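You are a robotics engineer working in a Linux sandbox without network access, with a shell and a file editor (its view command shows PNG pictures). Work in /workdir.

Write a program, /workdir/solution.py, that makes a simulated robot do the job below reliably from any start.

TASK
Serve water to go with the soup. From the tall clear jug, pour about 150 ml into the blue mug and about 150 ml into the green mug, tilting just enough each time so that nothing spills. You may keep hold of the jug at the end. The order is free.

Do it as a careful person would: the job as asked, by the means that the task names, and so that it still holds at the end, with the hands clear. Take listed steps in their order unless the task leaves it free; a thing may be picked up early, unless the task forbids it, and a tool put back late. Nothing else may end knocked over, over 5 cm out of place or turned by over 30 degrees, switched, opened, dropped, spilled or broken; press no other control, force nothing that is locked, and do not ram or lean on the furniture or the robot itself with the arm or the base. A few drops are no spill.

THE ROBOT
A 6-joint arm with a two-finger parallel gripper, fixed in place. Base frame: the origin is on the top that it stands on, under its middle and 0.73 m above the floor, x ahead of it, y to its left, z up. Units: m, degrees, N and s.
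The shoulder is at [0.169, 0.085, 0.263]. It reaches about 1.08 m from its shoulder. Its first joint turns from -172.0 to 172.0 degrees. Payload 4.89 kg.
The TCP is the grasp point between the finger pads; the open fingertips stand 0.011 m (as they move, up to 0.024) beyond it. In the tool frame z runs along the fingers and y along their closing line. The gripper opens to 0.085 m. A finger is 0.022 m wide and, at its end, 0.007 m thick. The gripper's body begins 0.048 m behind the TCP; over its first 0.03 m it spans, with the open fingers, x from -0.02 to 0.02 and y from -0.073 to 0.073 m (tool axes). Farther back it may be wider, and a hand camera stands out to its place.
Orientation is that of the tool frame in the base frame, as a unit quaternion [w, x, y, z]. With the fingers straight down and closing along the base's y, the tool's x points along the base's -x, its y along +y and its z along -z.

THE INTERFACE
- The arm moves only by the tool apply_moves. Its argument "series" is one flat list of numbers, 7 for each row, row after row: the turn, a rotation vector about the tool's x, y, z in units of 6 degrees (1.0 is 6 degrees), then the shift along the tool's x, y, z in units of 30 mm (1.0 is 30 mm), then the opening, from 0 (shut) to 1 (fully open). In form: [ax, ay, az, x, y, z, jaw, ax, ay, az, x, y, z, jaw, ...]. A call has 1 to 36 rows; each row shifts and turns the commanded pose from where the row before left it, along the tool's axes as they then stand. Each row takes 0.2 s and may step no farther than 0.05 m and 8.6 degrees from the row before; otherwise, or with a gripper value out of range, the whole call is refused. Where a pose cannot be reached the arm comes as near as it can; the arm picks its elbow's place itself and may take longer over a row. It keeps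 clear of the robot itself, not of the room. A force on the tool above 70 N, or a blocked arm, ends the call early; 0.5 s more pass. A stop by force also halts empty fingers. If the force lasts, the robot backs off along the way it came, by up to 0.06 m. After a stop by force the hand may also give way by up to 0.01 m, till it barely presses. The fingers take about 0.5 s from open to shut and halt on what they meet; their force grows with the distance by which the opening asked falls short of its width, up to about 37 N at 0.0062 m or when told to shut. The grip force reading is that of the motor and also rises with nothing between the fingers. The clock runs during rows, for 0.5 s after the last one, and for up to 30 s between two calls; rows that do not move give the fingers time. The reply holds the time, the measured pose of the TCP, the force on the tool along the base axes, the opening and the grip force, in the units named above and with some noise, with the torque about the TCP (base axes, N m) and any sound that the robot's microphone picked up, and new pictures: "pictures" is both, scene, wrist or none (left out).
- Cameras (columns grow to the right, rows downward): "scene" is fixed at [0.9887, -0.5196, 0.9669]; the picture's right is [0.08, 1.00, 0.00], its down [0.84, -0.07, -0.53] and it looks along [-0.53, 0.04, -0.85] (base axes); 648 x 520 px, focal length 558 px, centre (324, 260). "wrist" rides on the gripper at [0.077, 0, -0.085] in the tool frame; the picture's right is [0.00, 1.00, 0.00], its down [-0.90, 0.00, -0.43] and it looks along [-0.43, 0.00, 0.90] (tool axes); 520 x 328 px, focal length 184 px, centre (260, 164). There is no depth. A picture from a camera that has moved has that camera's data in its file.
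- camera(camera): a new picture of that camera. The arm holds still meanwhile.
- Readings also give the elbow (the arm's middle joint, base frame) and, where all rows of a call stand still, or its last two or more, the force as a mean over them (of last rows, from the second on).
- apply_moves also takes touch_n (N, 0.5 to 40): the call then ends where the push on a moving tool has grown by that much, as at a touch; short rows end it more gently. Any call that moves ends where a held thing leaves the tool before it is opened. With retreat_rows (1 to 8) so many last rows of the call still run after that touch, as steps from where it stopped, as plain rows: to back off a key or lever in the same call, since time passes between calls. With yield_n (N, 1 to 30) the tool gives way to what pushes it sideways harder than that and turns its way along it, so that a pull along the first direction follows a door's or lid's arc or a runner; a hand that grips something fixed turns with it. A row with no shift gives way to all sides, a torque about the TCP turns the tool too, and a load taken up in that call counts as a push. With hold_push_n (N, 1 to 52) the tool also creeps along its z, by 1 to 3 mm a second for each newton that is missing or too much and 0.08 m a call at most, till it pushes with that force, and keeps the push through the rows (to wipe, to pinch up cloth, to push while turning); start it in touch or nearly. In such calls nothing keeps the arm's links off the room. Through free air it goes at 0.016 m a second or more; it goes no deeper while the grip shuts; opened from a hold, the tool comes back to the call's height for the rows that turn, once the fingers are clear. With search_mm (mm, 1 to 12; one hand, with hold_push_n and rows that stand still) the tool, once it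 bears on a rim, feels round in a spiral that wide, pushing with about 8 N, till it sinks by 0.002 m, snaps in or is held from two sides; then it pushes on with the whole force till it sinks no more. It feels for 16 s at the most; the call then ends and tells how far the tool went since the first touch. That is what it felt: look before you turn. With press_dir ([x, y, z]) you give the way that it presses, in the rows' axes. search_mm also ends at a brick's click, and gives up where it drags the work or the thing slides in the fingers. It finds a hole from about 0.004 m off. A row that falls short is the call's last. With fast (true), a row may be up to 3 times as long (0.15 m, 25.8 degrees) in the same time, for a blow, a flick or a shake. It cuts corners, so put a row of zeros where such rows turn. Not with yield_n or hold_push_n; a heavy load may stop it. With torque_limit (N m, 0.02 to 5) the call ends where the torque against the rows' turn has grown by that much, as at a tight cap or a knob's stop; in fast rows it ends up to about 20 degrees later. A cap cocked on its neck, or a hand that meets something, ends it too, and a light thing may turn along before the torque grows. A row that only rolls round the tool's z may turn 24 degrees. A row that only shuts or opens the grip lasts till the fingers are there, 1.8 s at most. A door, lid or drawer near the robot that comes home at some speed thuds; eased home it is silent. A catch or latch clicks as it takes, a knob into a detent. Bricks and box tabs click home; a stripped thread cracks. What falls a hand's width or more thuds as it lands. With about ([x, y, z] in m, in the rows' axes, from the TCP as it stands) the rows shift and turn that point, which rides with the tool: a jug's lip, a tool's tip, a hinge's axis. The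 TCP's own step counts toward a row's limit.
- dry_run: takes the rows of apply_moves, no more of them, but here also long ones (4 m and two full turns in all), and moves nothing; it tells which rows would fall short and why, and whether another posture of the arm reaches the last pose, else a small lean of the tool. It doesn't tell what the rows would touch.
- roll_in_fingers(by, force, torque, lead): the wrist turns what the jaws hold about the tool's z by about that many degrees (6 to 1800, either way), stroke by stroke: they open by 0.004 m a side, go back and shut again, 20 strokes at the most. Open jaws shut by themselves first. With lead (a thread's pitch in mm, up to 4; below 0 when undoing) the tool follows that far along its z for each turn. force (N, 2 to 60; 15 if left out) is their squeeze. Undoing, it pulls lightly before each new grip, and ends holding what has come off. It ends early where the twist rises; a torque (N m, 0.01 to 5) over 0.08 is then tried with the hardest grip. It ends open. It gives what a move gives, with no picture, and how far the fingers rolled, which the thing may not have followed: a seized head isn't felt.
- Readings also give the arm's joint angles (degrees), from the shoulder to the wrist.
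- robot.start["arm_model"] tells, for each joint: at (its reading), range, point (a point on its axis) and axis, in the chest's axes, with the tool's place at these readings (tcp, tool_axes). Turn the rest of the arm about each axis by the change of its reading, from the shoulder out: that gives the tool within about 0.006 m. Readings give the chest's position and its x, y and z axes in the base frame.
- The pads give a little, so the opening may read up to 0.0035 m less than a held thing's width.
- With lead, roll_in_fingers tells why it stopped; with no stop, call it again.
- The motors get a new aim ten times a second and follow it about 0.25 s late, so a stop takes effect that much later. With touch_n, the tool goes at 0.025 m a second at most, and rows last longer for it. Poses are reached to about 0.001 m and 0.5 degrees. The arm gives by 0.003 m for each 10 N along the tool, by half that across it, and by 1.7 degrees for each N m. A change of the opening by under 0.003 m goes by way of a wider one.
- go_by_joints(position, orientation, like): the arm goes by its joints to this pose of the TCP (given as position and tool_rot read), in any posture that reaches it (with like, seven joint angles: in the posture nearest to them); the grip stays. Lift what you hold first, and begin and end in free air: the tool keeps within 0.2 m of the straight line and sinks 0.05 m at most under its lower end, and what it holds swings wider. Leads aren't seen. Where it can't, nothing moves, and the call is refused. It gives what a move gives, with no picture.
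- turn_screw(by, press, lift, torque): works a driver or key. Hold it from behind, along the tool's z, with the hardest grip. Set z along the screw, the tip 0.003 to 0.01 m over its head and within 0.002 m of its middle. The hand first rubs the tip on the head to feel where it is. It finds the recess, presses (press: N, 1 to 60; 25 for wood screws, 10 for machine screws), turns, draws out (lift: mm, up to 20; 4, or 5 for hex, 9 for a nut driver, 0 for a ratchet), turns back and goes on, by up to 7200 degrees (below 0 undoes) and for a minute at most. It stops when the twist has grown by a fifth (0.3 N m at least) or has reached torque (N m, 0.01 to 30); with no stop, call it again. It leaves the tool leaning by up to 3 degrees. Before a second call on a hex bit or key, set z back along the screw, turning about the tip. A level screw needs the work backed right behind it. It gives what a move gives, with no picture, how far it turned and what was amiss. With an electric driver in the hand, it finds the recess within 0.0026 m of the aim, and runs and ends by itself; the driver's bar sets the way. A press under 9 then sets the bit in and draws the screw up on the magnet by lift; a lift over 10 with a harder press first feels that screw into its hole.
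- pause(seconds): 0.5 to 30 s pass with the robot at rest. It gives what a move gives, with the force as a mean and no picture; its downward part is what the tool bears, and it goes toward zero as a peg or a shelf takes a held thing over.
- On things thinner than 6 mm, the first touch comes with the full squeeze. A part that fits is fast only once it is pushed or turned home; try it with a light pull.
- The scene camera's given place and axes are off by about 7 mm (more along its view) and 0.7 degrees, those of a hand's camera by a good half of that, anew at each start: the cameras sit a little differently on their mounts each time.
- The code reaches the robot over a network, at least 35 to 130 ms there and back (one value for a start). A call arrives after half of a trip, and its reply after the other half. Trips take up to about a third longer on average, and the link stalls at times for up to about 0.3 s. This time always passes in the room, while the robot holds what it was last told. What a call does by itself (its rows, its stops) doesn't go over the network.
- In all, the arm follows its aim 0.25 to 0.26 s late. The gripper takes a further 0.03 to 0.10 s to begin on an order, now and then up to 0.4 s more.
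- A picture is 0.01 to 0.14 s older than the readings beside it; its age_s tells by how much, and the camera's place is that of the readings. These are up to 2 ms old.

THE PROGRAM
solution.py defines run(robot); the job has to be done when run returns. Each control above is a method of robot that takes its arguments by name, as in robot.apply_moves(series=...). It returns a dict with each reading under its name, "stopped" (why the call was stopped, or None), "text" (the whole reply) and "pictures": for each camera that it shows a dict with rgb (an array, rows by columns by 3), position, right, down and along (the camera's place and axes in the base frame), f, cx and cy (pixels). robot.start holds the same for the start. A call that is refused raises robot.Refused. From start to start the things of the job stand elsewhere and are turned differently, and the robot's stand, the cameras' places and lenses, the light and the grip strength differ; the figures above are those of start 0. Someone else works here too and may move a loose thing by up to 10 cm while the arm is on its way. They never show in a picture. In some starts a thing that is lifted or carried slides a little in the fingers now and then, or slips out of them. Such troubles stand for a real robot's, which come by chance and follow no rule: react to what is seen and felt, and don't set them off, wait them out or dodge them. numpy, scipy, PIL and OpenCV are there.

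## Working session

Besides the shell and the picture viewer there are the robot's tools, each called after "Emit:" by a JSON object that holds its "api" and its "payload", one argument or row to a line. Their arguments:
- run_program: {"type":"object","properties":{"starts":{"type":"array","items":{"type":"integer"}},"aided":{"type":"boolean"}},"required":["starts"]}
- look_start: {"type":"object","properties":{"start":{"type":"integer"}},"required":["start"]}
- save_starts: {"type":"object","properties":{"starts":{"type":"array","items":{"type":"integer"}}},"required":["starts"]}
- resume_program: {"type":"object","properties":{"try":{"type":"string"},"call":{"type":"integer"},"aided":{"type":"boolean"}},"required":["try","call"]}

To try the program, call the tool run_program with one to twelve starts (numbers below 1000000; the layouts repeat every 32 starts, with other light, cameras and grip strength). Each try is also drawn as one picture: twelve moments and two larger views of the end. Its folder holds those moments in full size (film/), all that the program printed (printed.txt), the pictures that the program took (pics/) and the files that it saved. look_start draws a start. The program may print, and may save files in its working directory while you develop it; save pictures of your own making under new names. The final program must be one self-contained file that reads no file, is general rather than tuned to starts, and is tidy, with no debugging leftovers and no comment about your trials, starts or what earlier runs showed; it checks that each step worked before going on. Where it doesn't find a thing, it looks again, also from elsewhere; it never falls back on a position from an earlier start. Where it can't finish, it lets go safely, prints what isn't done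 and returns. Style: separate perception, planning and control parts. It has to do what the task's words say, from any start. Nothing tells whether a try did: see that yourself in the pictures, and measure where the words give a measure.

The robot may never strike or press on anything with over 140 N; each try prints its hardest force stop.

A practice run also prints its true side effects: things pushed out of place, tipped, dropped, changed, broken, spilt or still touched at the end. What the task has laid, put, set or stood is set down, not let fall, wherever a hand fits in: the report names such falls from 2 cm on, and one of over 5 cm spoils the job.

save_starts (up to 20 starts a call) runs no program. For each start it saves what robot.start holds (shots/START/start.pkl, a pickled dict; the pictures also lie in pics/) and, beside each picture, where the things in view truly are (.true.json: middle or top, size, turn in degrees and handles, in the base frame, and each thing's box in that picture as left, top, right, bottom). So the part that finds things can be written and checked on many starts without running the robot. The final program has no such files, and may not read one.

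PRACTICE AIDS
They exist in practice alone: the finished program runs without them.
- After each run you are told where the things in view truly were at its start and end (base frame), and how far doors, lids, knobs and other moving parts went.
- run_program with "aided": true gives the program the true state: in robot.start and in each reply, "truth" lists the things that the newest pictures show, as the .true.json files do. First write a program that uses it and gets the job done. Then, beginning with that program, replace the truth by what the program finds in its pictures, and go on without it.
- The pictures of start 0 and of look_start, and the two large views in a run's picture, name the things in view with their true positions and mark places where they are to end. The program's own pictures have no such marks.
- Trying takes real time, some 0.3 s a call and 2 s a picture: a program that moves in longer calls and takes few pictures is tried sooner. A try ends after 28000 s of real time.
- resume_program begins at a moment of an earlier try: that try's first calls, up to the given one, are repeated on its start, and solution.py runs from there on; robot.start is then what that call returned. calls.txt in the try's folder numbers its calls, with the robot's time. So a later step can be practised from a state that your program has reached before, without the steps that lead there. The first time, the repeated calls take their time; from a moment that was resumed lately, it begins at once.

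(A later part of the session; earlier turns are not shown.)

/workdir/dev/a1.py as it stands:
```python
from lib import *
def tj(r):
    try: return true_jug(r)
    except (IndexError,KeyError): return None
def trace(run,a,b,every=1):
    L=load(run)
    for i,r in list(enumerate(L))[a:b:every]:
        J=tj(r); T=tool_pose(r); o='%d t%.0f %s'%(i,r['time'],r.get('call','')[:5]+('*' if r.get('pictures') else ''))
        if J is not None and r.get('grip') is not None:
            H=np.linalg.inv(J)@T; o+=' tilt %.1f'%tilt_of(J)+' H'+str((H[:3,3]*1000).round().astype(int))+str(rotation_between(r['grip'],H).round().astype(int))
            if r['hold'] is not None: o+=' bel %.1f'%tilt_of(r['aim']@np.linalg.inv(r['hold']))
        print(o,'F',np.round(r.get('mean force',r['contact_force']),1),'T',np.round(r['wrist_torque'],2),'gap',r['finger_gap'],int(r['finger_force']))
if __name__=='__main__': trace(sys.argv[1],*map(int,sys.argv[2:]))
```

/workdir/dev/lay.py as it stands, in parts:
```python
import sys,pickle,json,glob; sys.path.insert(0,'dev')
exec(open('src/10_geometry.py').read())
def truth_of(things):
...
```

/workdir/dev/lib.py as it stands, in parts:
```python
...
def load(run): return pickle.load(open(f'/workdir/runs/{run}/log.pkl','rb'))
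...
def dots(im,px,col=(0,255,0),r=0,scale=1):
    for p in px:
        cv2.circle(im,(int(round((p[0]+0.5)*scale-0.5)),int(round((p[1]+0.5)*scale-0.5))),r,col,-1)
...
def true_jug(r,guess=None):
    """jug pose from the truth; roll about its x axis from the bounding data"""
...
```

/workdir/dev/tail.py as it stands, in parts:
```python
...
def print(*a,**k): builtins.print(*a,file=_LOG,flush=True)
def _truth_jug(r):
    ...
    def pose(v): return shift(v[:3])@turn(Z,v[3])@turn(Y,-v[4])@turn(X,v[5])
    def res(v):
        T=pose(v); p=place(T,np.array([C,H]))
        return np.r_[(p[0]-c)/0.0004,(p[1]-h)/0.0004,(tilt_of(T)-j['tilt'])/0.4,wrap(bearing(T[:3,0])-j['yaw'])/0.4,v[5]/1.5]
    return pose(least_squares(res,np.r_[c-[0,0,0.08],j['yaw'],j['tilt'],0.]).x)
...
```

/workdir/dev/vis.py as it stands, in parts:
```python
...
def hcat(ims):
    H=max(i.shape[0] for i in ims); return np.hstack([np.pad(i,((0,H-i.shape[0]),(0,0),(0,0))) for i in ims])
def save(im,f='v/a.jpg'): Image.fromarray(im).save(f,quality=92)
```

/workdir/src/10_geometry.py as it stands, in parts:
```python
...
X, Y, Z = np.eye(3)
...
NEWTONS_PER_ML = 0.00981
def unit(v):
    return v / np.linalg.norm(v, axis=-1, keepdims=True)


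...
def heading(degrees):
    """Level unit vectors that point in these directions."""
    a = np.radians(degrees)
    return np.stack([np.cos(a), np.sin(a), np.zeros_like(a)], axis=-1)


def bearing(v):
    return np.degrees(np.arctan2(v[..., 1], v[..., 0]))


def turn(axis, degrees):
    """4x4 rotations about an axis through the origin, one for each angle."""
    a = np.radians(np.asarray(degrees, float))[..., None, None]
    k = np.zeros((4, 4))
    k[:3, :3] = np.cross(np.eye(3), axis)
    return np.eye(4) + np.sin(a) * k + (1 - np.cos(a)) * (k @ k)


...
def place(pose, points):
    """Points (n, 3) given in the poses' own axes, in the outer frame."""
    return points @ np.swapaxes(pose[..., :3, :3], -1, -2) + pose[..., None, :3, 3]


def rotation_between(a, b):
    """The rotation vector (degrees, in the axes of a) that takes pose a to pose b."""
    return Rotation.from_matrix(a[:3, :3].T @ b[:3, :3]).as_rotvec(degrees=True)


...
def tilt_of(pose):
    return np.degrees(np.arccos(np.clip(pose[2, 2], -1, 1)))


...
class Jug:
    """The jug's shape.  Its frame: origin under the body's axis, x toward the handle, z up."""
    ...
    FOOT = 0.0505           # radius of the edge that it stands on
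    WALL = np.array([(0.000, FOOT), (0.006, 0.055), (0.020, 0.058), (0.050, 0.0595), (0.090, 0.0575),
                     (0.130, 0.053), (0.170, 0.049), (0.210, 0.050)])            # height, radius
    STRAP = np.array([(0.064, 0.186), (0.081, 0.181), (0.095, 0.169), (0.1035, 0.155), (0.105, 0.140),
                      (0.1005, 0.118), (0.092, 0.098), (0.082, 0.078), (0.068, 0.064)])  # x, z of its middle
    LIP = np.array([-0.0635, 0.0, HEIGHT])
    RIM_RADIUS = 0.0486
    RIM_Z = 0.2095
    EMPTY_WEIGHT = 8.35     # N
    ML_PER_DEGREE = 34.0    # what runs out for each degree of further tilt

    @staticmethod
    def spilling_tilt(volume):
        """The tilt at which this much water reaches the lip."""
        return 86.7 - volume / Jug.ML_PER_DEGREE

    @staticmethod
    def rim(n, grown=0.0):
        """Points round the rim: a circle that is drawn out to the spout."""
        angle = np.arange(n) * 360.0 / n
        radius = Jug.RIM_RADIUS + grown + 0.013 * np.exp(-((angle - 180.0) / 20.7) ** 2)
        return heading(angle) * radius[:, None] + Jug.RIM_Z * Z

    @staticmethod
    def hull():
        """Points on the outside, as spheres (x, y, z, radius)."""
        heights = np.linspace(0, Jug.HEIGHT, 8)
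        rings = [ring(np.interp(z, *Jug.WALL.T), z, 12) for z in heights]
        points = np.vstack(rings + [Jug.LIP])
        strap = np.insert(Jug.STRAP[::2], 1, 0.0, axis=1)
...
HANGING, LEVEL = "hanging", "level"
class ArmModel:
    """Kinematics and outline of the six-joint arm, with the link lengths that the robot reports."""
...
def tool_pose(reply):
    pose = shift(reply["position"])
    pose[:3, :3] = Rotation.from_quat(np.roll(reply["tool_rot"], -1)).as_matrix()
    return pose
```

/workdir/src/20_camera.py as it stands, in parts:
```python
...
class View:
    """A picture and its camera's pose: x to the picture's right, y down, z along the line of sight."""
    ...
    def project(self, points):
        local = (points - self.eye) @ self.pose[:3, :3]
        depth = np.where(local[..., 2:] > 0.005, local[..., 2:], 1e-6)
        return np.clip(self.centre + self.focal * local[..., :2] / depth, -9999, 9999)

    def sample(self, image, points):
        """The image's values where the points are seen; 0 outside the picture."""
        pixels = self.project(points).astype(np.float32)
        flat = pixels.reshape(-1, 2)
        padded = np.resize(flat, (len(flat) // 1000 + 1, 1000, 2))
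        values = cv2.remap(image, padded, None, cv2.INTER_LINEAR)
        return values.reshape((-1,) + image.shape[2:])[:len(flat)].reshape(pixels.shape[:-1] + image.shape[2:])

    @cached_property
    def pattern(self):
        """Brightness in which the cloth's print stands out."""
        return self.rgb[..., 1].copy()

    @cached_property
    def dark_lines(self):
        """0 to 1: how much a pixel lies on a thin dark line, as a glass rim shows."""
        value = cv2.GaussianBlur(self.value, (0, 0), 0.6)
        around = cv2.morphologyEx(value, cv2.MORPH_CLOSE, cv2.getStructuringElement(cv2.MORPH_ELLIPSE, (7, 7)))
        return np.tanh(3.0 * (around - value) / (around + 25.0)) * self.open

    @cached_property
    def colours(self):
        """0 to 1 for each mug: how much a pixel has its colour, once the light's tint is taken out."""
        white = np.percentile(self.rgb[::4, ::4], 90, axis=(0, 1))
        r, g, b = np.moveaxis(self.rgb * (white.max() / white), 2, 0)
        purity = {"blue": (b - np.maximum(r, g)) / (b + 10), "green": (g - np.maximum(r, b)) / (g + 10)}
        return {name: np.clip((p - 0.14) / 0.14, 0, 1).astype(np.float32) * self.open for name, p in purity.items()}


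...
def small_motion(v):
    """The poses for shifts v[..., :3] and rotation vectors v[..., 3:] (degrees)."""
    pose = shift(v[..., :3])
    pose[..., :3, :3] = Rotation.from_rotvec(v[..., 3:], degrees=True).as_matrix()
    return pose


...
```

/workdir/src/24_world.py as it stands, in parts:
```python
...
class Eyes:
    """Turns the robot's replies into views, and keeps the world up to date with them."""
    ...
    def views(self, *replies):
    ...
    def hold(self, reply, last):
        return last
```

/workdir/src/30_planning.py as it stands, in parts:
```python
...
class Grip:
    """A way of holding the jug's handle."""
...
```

View /workdir/v/a.jpg

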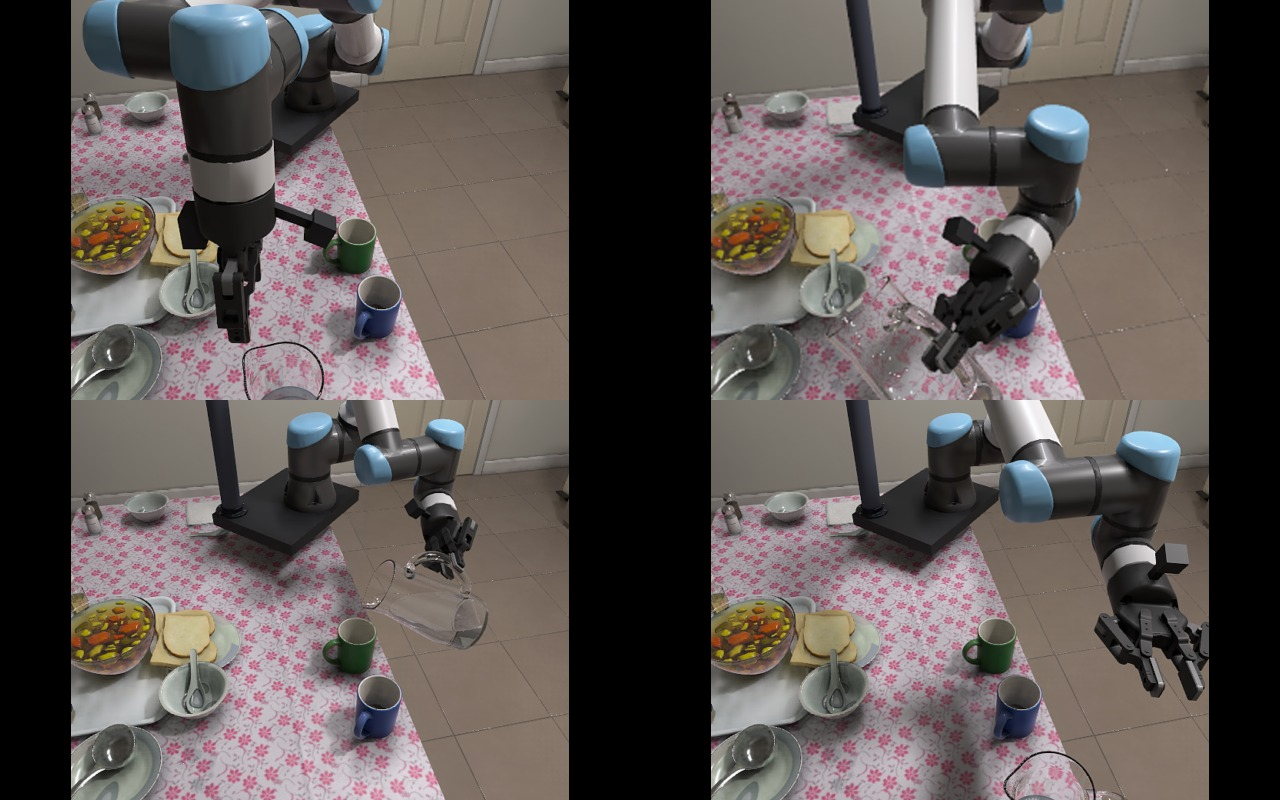

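```bash
cd /workdir/dev && python - <<'E'
from lib import *
from PIL import Image
a=np.array(Image.open('../runs/014_start23/film/04_147s.png').convert('RGB'))[230:400,150:400]
L=load('014_start23')
b=L[15]['pictures']['scene']['rgb']; w=L[15]['pictures']['wrist']['rgb']
J=true_jug(L[15]); v=View('scene',L[15]['pictures']['scene']); p=v.project(J[:3,3][None]+0.05*Z)[0].astype(int); print(p)
x0=np.clip(p[0]-150,0,348); y0=np.clip(p[1]-130,0,290)
save(hcat([cv2.resize(a,None,fx=3,fy=3,interpolation=cv2.INTER_CUBIC),cv2.resize(b[y0:y0+230,x0:x0+300],None,fx=2.4,fy=2.4,interpolation=cv2.INTER_CUBIC)]),'../v/a.jpg')
for i in (12,13): print(len(L[i]['args']['series'])//7, L[i]['time']-L[i-1]['time'], L[i]['joint angles'])
E
```

```text
[347 531]
21 4.800000000000011 [-56.2, 59.3, 0.0, 58.9, 28.2, -122.8, 25.6]
18 4.099999999999994 [-56.1, 51.8, 0.0, 53.8, 15.5, -122.9, 36.9]
```

View /workdir/v/a.jpg

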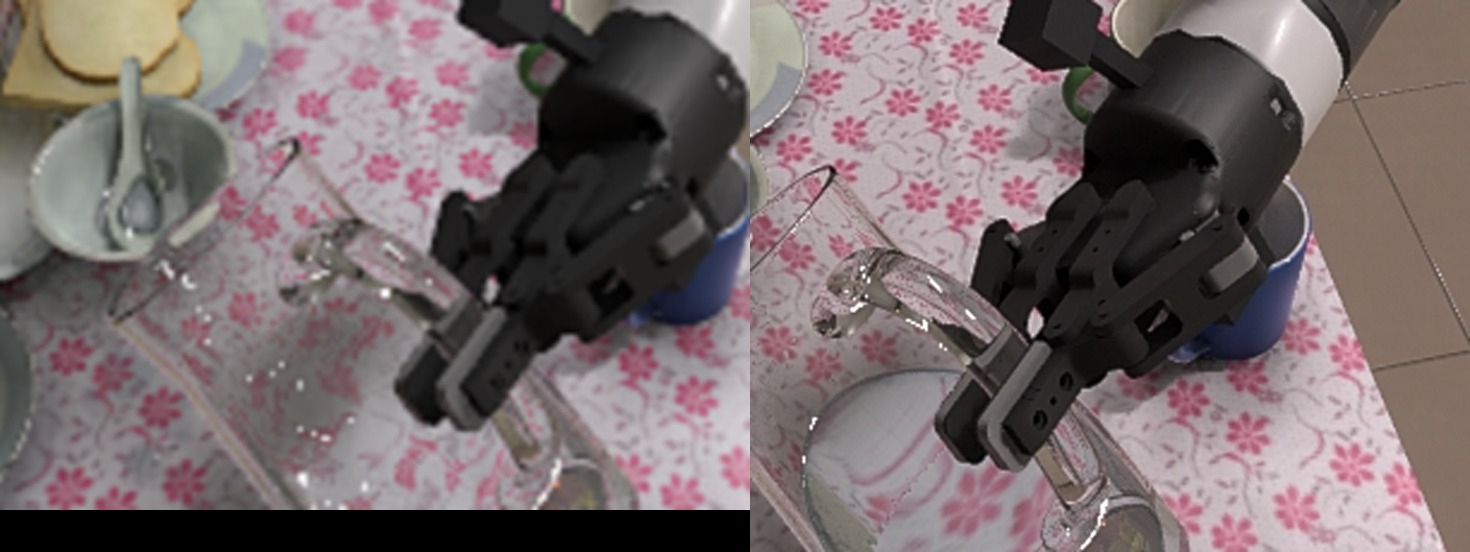

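```bash
cd /workdir/dev && export OMP_NUM_THREADS=1; cat > h0.py <<'E'
from a1 import *
S=[]
for run in [f'012_start{s}' for s in (0,1,2,5,8,13,23,25,27,30)]+['013_start23','014_start23']:
    L=load(run); base=L[0] if 'arm_model' in L[0] else load('012_start23')[0]
    for i,r in enumerate(L):
        if r.get('aloft') and len(r.get('pictures',{}))==2:
            J=tj(r)
            if J is None: continue
            k=max(j for j in range(i) if L[j].get('hold') is None)
            S.append(dict(run=run,i=i,r={k:v for k,v in r.items() if k!='truth'},J=J,start={k:base[k] for k in('arm_model','chest position')}))
pickle.dump(S,open('/tmp/hold.pkl','wb')); print(len(S))
E
python h0.py; cat > h1.py <<'E'
from lib import *
S=pickle.load(open('/tmp/hold.pkl','rb'))
ims=[]
for n in map(int,sys.argv[1:]):
    s=S[n]; r=s['r']; o=[]
    for name in('wrist','scene'):
        v=View(name,r['pictures'][name],r['mounts'][name]); im=r['pictures'][name]['rgb'].copy(); px=v.project(place(s['J'],Jug.rim(24)))
        if name=='wrist':
            dots(im,px,r=1); im=im[:260,200:] if px[:,0].mean()>260 else im[:260,:320]
        else:
            c=px.mean(0).astype(int); im=np.pad(im,((100,100),(100,100),(0,0)))[c[1]+35:c[1]+165,c[0]+35:c[0]+165]; im=cv2.resize(im,None,fx=2,fy=2,interpolation=cv2.INTER_CUBIC); dots(im,px[::2]-(c-65),r=1,scale=2)
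        o.append(im)
    ims.append(np.hstack(o)); cv2.putText(ims[-1],'%d %s %.0f'%(n,s['run'][9:],tilt_of(s['J'])),(5,15),0,0.5,(255,255,0),1)
save(np.vstack([np.hstack(ims[i:i+3]) for i in range(0,len(ims),3)]),'../v/a.jpg')
E
python h1.py 0 2 9 18 25 33 41 47 52 58 66 70
```

```text
90
```

View /workdir/v/a.jpg

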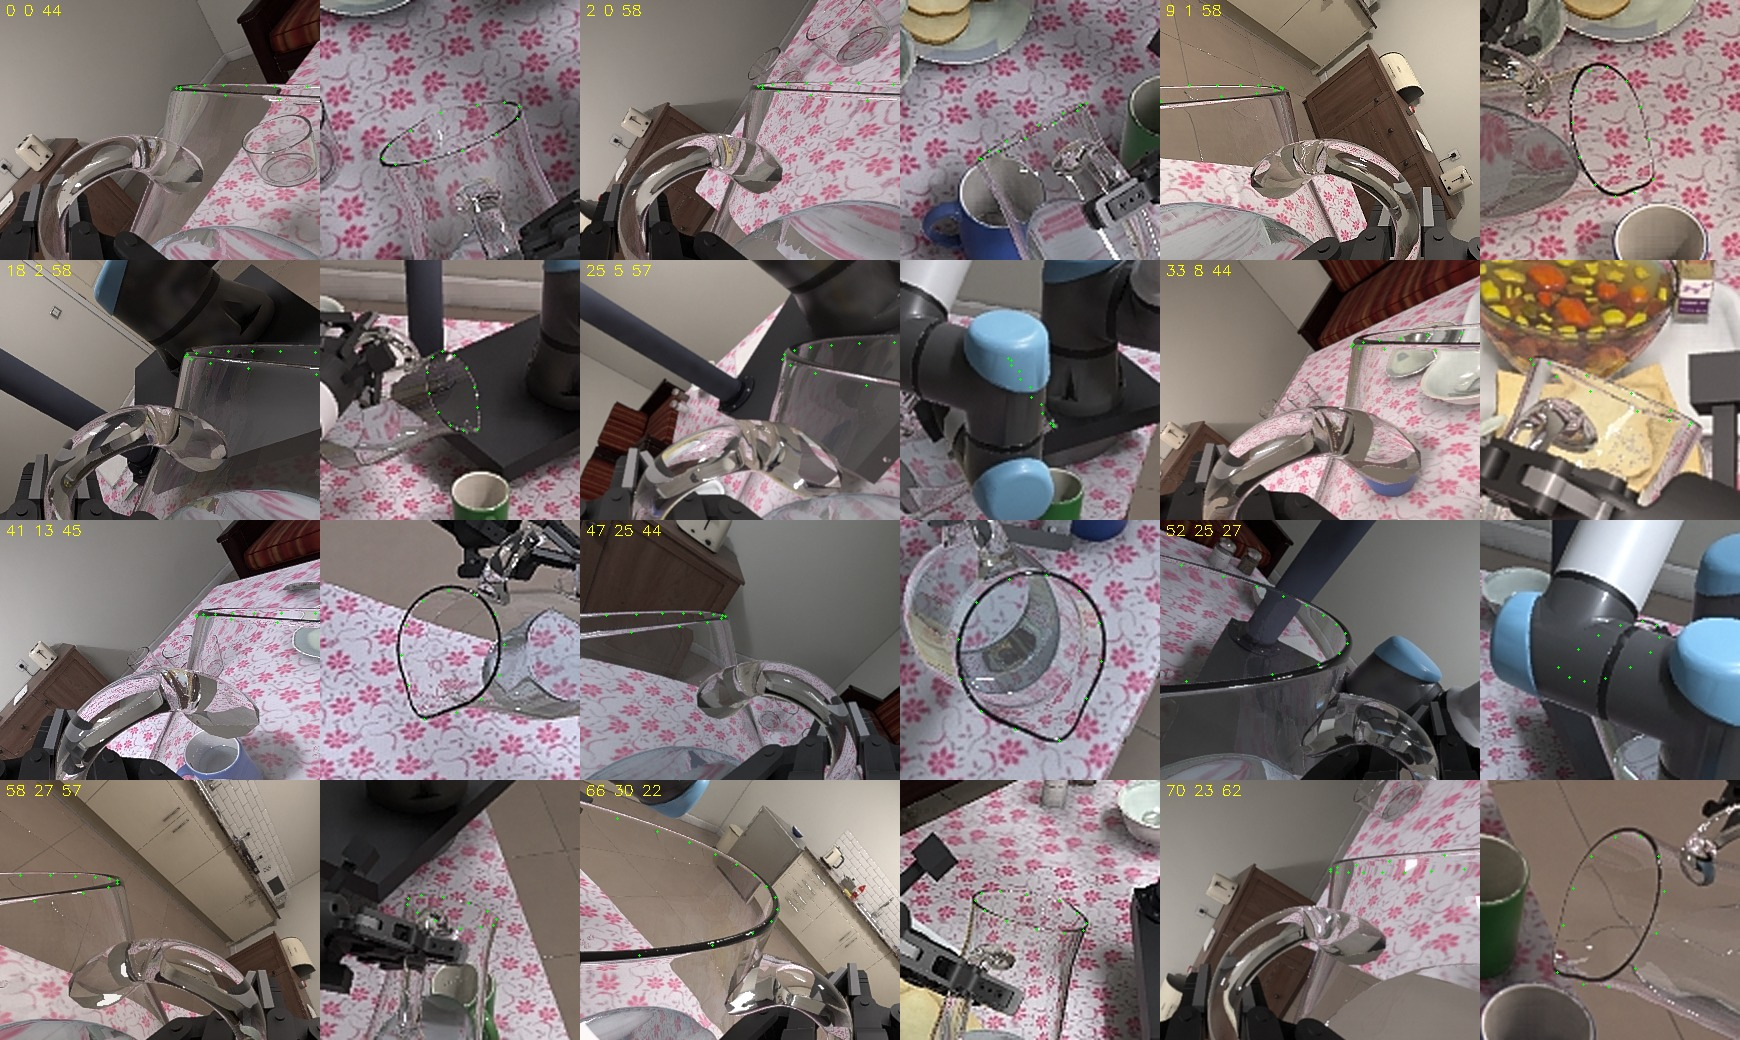

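```bash
cd /workdir/dev && export OMP_NUM_THREADS=1; cat > h2.py <<'E'
from a1 import *
# fit the empty jug's centre of mass and the inner wall to torque readings
def water_points(wall,floor):
    g=np.mgrid[-0.06:0.0601:0.004,-0.06:0.0601:0.004,0.002:0.21:0.004].reshape(3,-1).T
    return g[(np.hypot(g[:,0],g[:,1])<np.interp(g[:,2],*Jug.WALL.T)-wall)&(g[:,2]>floor)]
D=[]
for run in [f'012_start{s}' for s in (0,1,2,5,8,13,23,25,27,30)]+['013_start23','014_start23']:
    L=load(run)
    for i,r in enumerate(L):
        if r.get('aloft') and r['call']=='pause' and r['args']['seconds']>=2:
            J=tj(r)
            if J is None: continue
            D.append((J,tool_pose(r),np.array(r['wrist_torque']),-r['mean force'][2],run))
print(len(D))
for wall,floor in((0.003,0.008),(0.004,0.012),(0.004,0.02)):
    P=water_points(wall,floor); A=[];b=[];lat=[]
    for J,T,tq,W,run in D:
        V=(W-8.35)/NEWTONS_PER_ML; n=int(V/0.064); c=P[np.argsort(P@J[2,:3])[:n]].mean(0)
        cw=place(J,c[None])[0]-T[:3,3]; o=J[:3,3]-T[:3,3]
        t0=np.cross(cw,-(W-8.35)*Z)+np.cross(o,-8.35*Z); ax=T[:3,2]
        A.append([np.cross(J[:3,k],-8.35*Z)@ax for k in(0,2)]); b.append((tq-t0)@ax); lat.append((tq-t0)@np.cross(Z,ax))
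    A=np.array(A);b=np.array(b); x=np.linalg.lstsq(A,b,rcond=None)[0]; print(wall,floor,len(P)*0.064,x,(A@x-b).std(),np.std(lat))
    lip=[ (np.sum(P@turn(Y,-t)[2,:3]<(Jug.LIP+[0.002,0,0])@turn(Y,-t)[2,:3])*0.064).round() for t in(60,65,69,74,78)]; print(lip)
S=pickle.load(open('/tmp/hold.pkl','rb'))
for s in S:
    H=np.linalg.inv(s['J'])@tool_pose(s['r']); g=s['r']['grip']; sg=np.sign(g[1,2]); rv=rotation_between(g,H)
    if abs(rv[2])>4 and s['run'][:3]=='012': print((H[:3,3]*1000).round(),rv.round(),end=' | ')
E
python h2.py
```

```text
266
0.003 0.008 1675.904 [0.01259427 0.08874132] 0.01926358470249162 0.04711836464811485
[np.float64(856.0), np.float64(653.0), np.float64(489.0), np.float64(306.0), np.float64(182.0)]
0.004 0.012 1584.192 [0.01262548 0.08693836] 0.019331341599561163 0.04661720497459901
[np.float64(795.0), np.float64(603.0), np.float64(448.0), np.float64(277.0), np.float64(161.0)]
0.004 0.02 1512.896 [0.01324155 0.08316997] 0.020745428084459443 0.045510253768225484
[np.float64(724.0), np.float64(543.0), np.float64(401.0), np.float64(246.0), np.float64(142.0)]
[104. -20. 145.] [-0. -3.  5.] | [103. -25. 155.] [-0.  0. 15.] | [103. -24. 156.] [-1.  1. 17.] | [104. -23. 145.] [-2.  2.  5.] | [104. -23. 145.] [-2.  0.  5.] | [104. -23. 145.] [-1.  2.  5.] | [104. -23. 145.] [-1.  0.  5.] | [102. -24. 158.] [ 1. -1. 14.] | [102. -24. 159.] [-0. -1. 18.] | [103.  17. 145.] [ 4.  2. -5.] | [ 99.  23. 165.] [ -1.  -0. -22.] | [ 98.  25. 166.] [ -0.  -1. -29.] | [ 98.  26. 165.] [ -0.  -2. -25.] | [ 97.  27. 167.] [ -1.  -0. -33.] | 
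```

```bash
cd /workdir && python - <<'E'
import re
p='src/10_geometry.py'; s=open(p).read()
s=s.replace('''    EMPTY_WEIGHT = 8.35     # N
''','''    EMPTY_WEIGHT = 8.35     # N
    EMPTY_CENTRE = np.array([0.0126, 0.0, 0.0887])
''')
s=s.replace('''    @staticmethod
    def rim(n, grown=0.0):''','''    @staticmethod
    def centre_of_weight(tilt, weight):
        """Where the weight of the tilted jug and its water acts."""
        cells = np.mgrid[-0.06:0.061:0.004, -0.06:0.061:0.004, 0.01:Jug.HEIGHT:0.004].reshape(3, -1).T   # 0.064 ml
        cells = cells[np.hypot(cells[:, 0], cells[:, 1]) < np.interp(cells[:, 2], *Jug.WALL.T) - 0.003]
        water = max(weight - Jug.EMPTY_WEIGHT, 0.1)
        wet = cells[np.argsort(cells @ turn(Y, -tilt)[2, :3])[:int(water / NEWTONS_PER_ML / 0.064)]]
        return np.average([Jug.EMPTY_CENTRE, wet.mean(axis=0)], axis=0, weights=[Jug.EMPTY_WEIGHT, water])

    @staticmethod
    def rim(n, grown=0.0):''')
open(p,'w').write(s)
p='src/20_camera.py'; s=open(p).read()
s=s.replace('''    @cached_property
    def colours(self):''','''    @cached_property
    def ridges(self):
        """0 to 1 for each of eight directions: how much a pixel lies on a dark or bright line that runs that way."""
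        value = np.log(cv2.GaussianBlur(self.value, (0, 0), 0.6) + 15)

        def moved(image, step):
            motion = np.float32([[1, 0, step[0]], [0, 1, step[1]]])
            return cv2.warpAffine(image, motion, image.shape[::-1], borderMode=cv2.BORDER_REPLICATE)

        maps = []
        for way, across in zip(heading(np.arange(8) * 22.5), heading(np.arange(8) * 22.5 + 90)):
            drawn = sum(moved(value, k * way) for k in range(-3, 4)) / 7
            sides = np.array([[moved(drawn, s * k * across) - drawn for s in (-1, 1)] for k in (2, 4)])
            depth = np.maximum(sides.min(axis=1), -0.6 * sides.max(axis=1)).max(axis=0)
            ridge = np.tanh(np.maximum(depth, 0) / 0.12)
            maps.append((ridge - cv2.blur(ridge, (21, 21))) * self.open)
        return np.array(maps, np.float32)

    @cached_property
    def colours(self):''')
open(p,'w').write(s)
E
cat > src/23_hold.py <<'E'


def rim_evidence(view, jugs, blur):
    """For each pose of the jug: along how many pixels the view shows a line where its rim would be."""
    ridges = np.array([cv2.GaussianBlur(ridge, (0, 0), blur) for ridge in view.ridges]) * (1 + blur / 2)
    pixels = view.project(place(jugs, JUG_RIMS[0]))
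    steps = (np.roll(pixels, -1, axis=-2) - np.roll(pixels, 1, axis=-2)) / 2
    ways = np.round(bearing(steps) / 22.5).astype(int) % 8
    column, row = np.moveaxis(pixels.round().astype(int), -1, 0)
    inside = (column >= 0) & (column < ridges.shape[2]) & (row >= 0) & (row < ridges.shape[1])
    found = ridges[ways, row * inside, column * inside] * inside * np.minimum(np.linalg.norm(steps, axis=-1), 6)
    sight = view.eye - place(jugs, Jug.RIM_Z * Z[None])[:, 0]
    width = view.focal * 2 * Jug.RIM_RADIUS * np.abs(np.sum(sight * jugs[:, :3, 2], -1)) / np.sum(sight ** 2, -1)
    return found.sum(axis=-1) * np.clip(0.5 + width / 12, 0, 1)     # seen edge on, its halves are one line


def find_hold(views, reply, grip, last, weight):
    """The tool's pose in the held jug's frame, from the rim's image, the wrist's torque and the way straps slide."""
    tool, torque = tool_pose(reply), np.array(reply["wrist_torque"])
    spread = np.array([0.0015, 0.008, 0.004, 4.0, 6.0, 4.0])
    centre = Jug.centre_of_weight(tilt_of(tool @ np.linalg.inv(last)), weight)

    def holds(v):
        motion = small_motion(v * spread)
        motion[:, :3, 3] += last[:3, 3] - motion[:, :3, :3] @ last[:3, 3]
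        return motion @ last

    def score(v, blur):
        hold = holds(v)
        jugs = tool @ np.linalg.inv(hold)
        lever = place(jugs, centre[None])[:, 0] - tool[:3, 3]
        pitch = -np.degrees(np.arcsin(hold[:, 0, :3] @ grip.pose[2, :3]))
        x, z = hold[:, 0, 3], hold[:, 2, 3]
        misfits = np.c_[v, (np.cross(lever, -weight * Z) - torque)[:, :2] / 0.035,
                        (x - np.interp(z, (0.11, 0.14, 0.155, 0.17), (0.099, 0.104, 0.103, 0.096))) / 0.002,
                        (z - HOOK_POINT[2] - 0.0006 * pitch) / 0.004]
        return sum(rim_evidence(view, jugs, blur) for view in views) / 8 - 3 * np.log1p(misfits ** 2 / 6).sum(axis=1)

    random = np.random.default_rng(0)
    v = random.standard_t(4, (6000, 6))
    for blur, step, keep in ((3, 0.3, 150), (2, 0.2, 80), (1.5, 0.12, 40), (1, 0.07, 20), (0.7, 0.04, 10)):
        best = v[np.argsort(-score(v, blur))[:keep]]
        v = np.vstack([best, np.repeat(best, 2000 // keep, axis=0) + random.normal(0, step, (2000 // keep * keep, 6))])
    return holds(v[[np.argmax(score(v, 0.7))]])[0]
E
cd dev; sed -i 's/v\[5\]\/1.5\]/v[5]\/5.0]/' lib.py tail.py; export OMP_NUM_THREADS=1; python h0.py; cat > h3.py <<'E'
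from lib import *
S=pickle.load(open('/tmp/hold.pkl','rb')); arm=ArmModel(S[0]['start'])
def est(s,last):
    r=s['r']; e=Eyes(arm); e.mounts=r['mounts']; V=e.views(r); g=Grip(r['grip'],LEVEL,0,0)
    W=-r['mean force'][2] if 'mean force' in r else -r['contact_force'][2]
    return V,find_hold(V,r,g,last,W)
if __name__=='__main__':
    out=[]; prev=None
    for n,s in enumerate(S):
        r=s['r']; T=tool_pose(r)
        if prev!=s['run']: last=r['grip']; prev=s['run']; print('\n'+s['run'][4:],end=' ')
        t=time.time(); V,H=est(s,last); last=H; J=T@np.linalg.inv(H); out.append(J)
        ax=np.array([np.cross(T[:3,2],Z),T[:3,2],Z]); e=ax@(place(J,Jug.LIP[None])[0]-place(s['J'],Jug.LIP[None])[0])*1000
        print('%d:%d,%d,%d/%.0f'%(n,*e.round(),tilt_of(J)-tilt_of(s['J'])),end=' ')
    print(time.time()-t); pickle.dump(out,open('/tmp/hest.pkl','wb'))
E
python h3.py
```

```text
90

start0 0:1,3,1/-0 1:1,8,2/-0 2:-2,15,-6/3 3:0,14,-7/4 4:-2,16,-5/3 5:0,14,-7/4 6:0,4,0/1 
start1 7:1,0,0/0 8:2,1,1/-0 9:1,-3,2/-1 10:-1,-2,2/-0 11:-1,-4,3/-1 12:0,-1,2/-1 13:0,-4,3/-0 
start2 14:-1,3,2/-0 15:0,-3,0/-0 16:0,2,2/-1 17:1,-3,2/-0 18:2,-5,1/-0 19:1,-10,0/1 20:1,-3,1/0 
start5 21:1,4,0/-1 22:0,-2,0/0 23:1,-2,2/-0 24:1,-6,3/-0 25:1,-2,1/-0 26:-1,-8,1/1 27:0,-11,2/-0 
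start8 28:2,-1,1/0 29:0,-3,1/0 30:1,0,0/1 31:0,4,-8/5 32:-2,10,-8/5 33:-1,4,-9/6 34:-1,8,-9/6 
start13 35:2,2,3/-1 36:1,3,1/-0 37:1,3,3/-1 38:1,-1,1/-0 39:0,-3,2/-0 40:-1,-7,1/-0 41:1,-3,3/-0 
start23 42:2,-2,1/-1 43:2,0,1/-0 44:2,1,2/-0 45:1,-3,-1/2 46:1,-3,3/-1 
start25 47:0,-2,1/0 48:0,-5,2/-0 49:-1,-12,1/1 50:-1,-8,1/-0 51:1,-2,1/0 52:-11,27,-6/10 53:-6,19,-16/12 
start27 54:-1,-4,1/0 55:-1,0,2/-0 56:-1,-1,2/-0 57:1,-2,3/-0 58:0,-2,2/0 59:0,-2,4/-0 60:0,-3,3/0 
start30 61:1,-4,-1/1 62:0,0,1/-0 63:-1,-2,2/-0 64:-1,-2,2/0 65:-2,-4,1/-0 66:-12,47,-9/10 67:4,53,-35/18 
start23 68:2,0,2/-1 69:3,-6,2/-0 70:1,-5,0/1 71:4,-3,3/-1 72:1,1,0/0 73:2,2,2/-1 74:3,3,3/-1 75:3,-2,2/-0 76:1,-3,0/1 77:0,1,-1/1 78:4,-1,3/-1 
start23 79:-1,0,-4/3 80:1,-1,1/0 81:2,-1,2/-0 82:2,-1,1/-0 83:1,-2,0/0 84:2,0,1/-0 85:2,1,1/-0 86:2,-2,2/-0 87:3,2,2/-1 88:2,5,3/-1 89:1,4,3/-0 1.0755348205566406
```

```bash
cd /workdir/dev && export OMP_NUM_THREADS=1; sed -i "s/^ims=\[\]/ims=[]; E=pickle.load(open('\/tmp\/hest.pkl','rb'))/; s/dots(im,px,r=1); im=/dots(im,px,r=1); dots(im,v.project(place(E[n],Jug.rim(36))),(255,0,0),r=1); im=/; s/dots(im,px\[::2\]-(c-65),r=1,scale=2)/dots(im,px[::2]-(c-65),r=1,scale=2); dots(im,v.project(place(E[n],Jug.rim(12)))-(c-65),(255,0,0),r=1,scale=2)/" h1.py; python h1.py 1 2 4 19 27 31 33 49 79
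```

```text
(no output)
```

View /workdir/v/a.jpg

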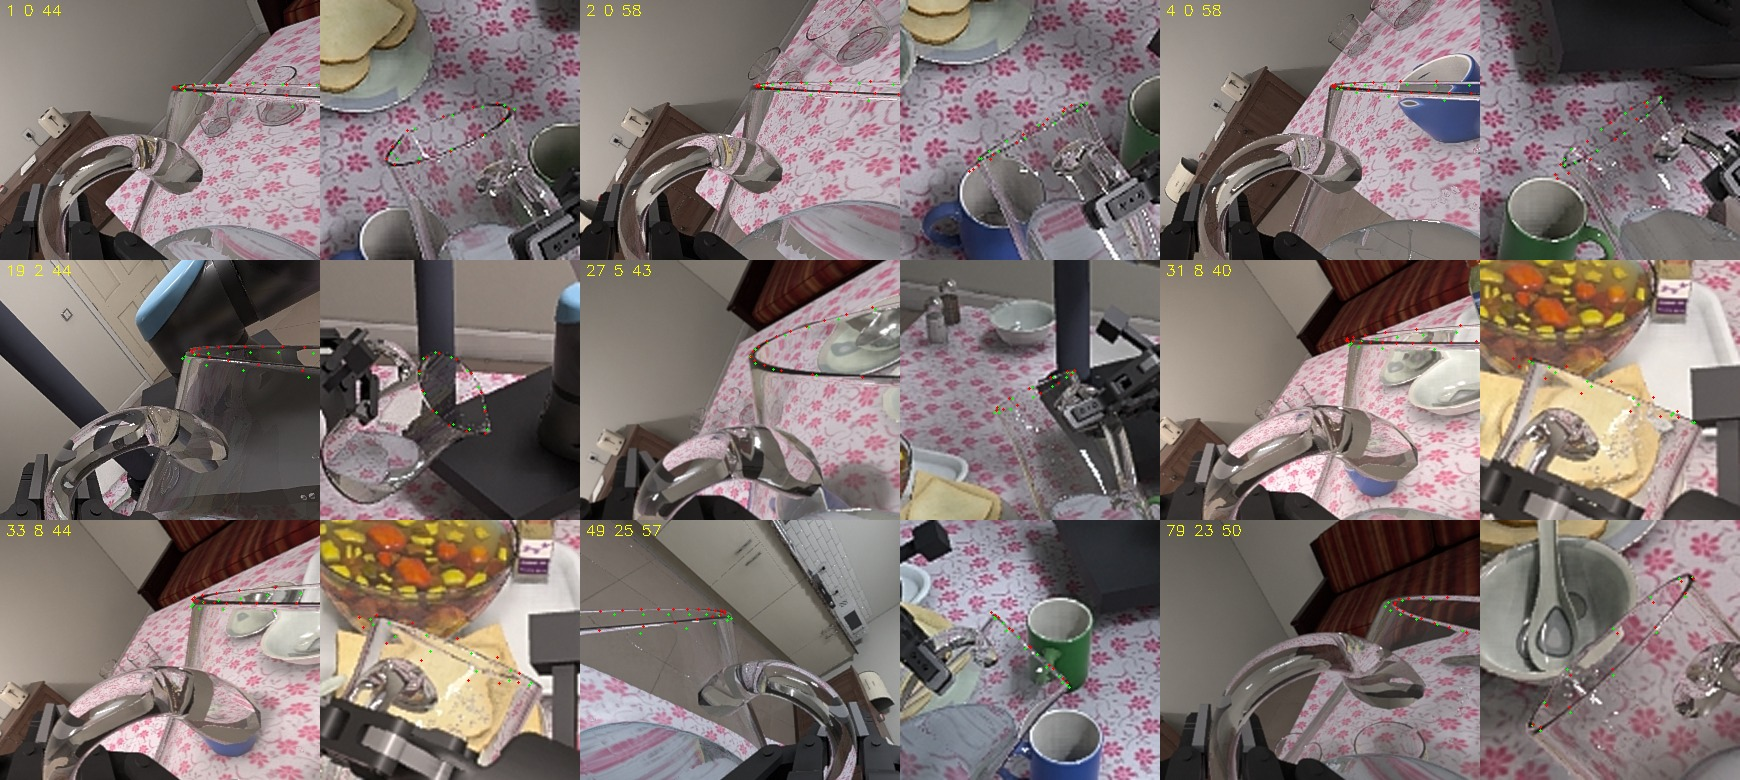

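```bash
cd /workdir/dev && export OMP_NUM_THREADS=1; cat > h4.py <<'E'
from lib import *
from scipy.interpolate import CubicSpline
S=pickle.load(open('/tmp/hold.pkl','rb')); E=pickle.load(open('/tmp/hest.pkl','rb'))
def outlines(eye):
    sp=CubicSpline(np.arange(len(Jug.STRAP)),np.insert(Jug.STRAP,1,0.,axis=1)); u=np.linspace(0,5,30)
    c,t=sp(u),unit(sp(u,1)); n=np.cross(t,Y); m=unit(np.cross(t,c-eye)); m*=np.sign(np.sum(m*n,-1))[:,None]
    a,b=0.0075*np.sum(m*n,-1,keepdims=True),0.011*m[:,1:2]; off=(0.0075*a*n+0.011*b*Y)/np.hypot(a,b)
    z=np.linspace(0.09,0.205,30); r=np.interp(z,*Jug.WALL.T); be=bearing(eye)-np.sign(eye[1])*np.degrees(np.arccos(r/np.hypot(*eye[:2])))
    return c+off,c-off,heading(be)*r[:,None]+z[:,None]*Z
if __name__=='__main__':
  ims=[]
  for n in map(int,sys.argv[1:]):
    s=S[n]; r=s['r']; v=View('wrist',r['pictures']['wrist'],r['mounts']['wrist']); J=E[n]
    im=cv2.resize(r['pictures']['wrist']['rgb'],None,fx=2,fy=2,interpolation=cv2.INTER_CUBIC)
    eye=place(np.linalg.inv(J),v.eye[None])[0]
    for o in outlines(eye): dots(im,v.project(place(J,o)),r=1,scale=2)
    dots(im,v.project(place(J,Jug.rim(60))),(255,0,0),r=1,scale=2)
    im=im[130:640,460:1040] if r['grip'][1,2]<0 else im[130:640,:580][:,::-1]
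    ims.append(im)
  save(np.vstack([np.hstack(ims[i:i+3]) for i in range(0,len(ims),3)]),'../v/a.jpg')
E
python h4.py 7 15 36 56 27 72
```

```text
(no output)
```

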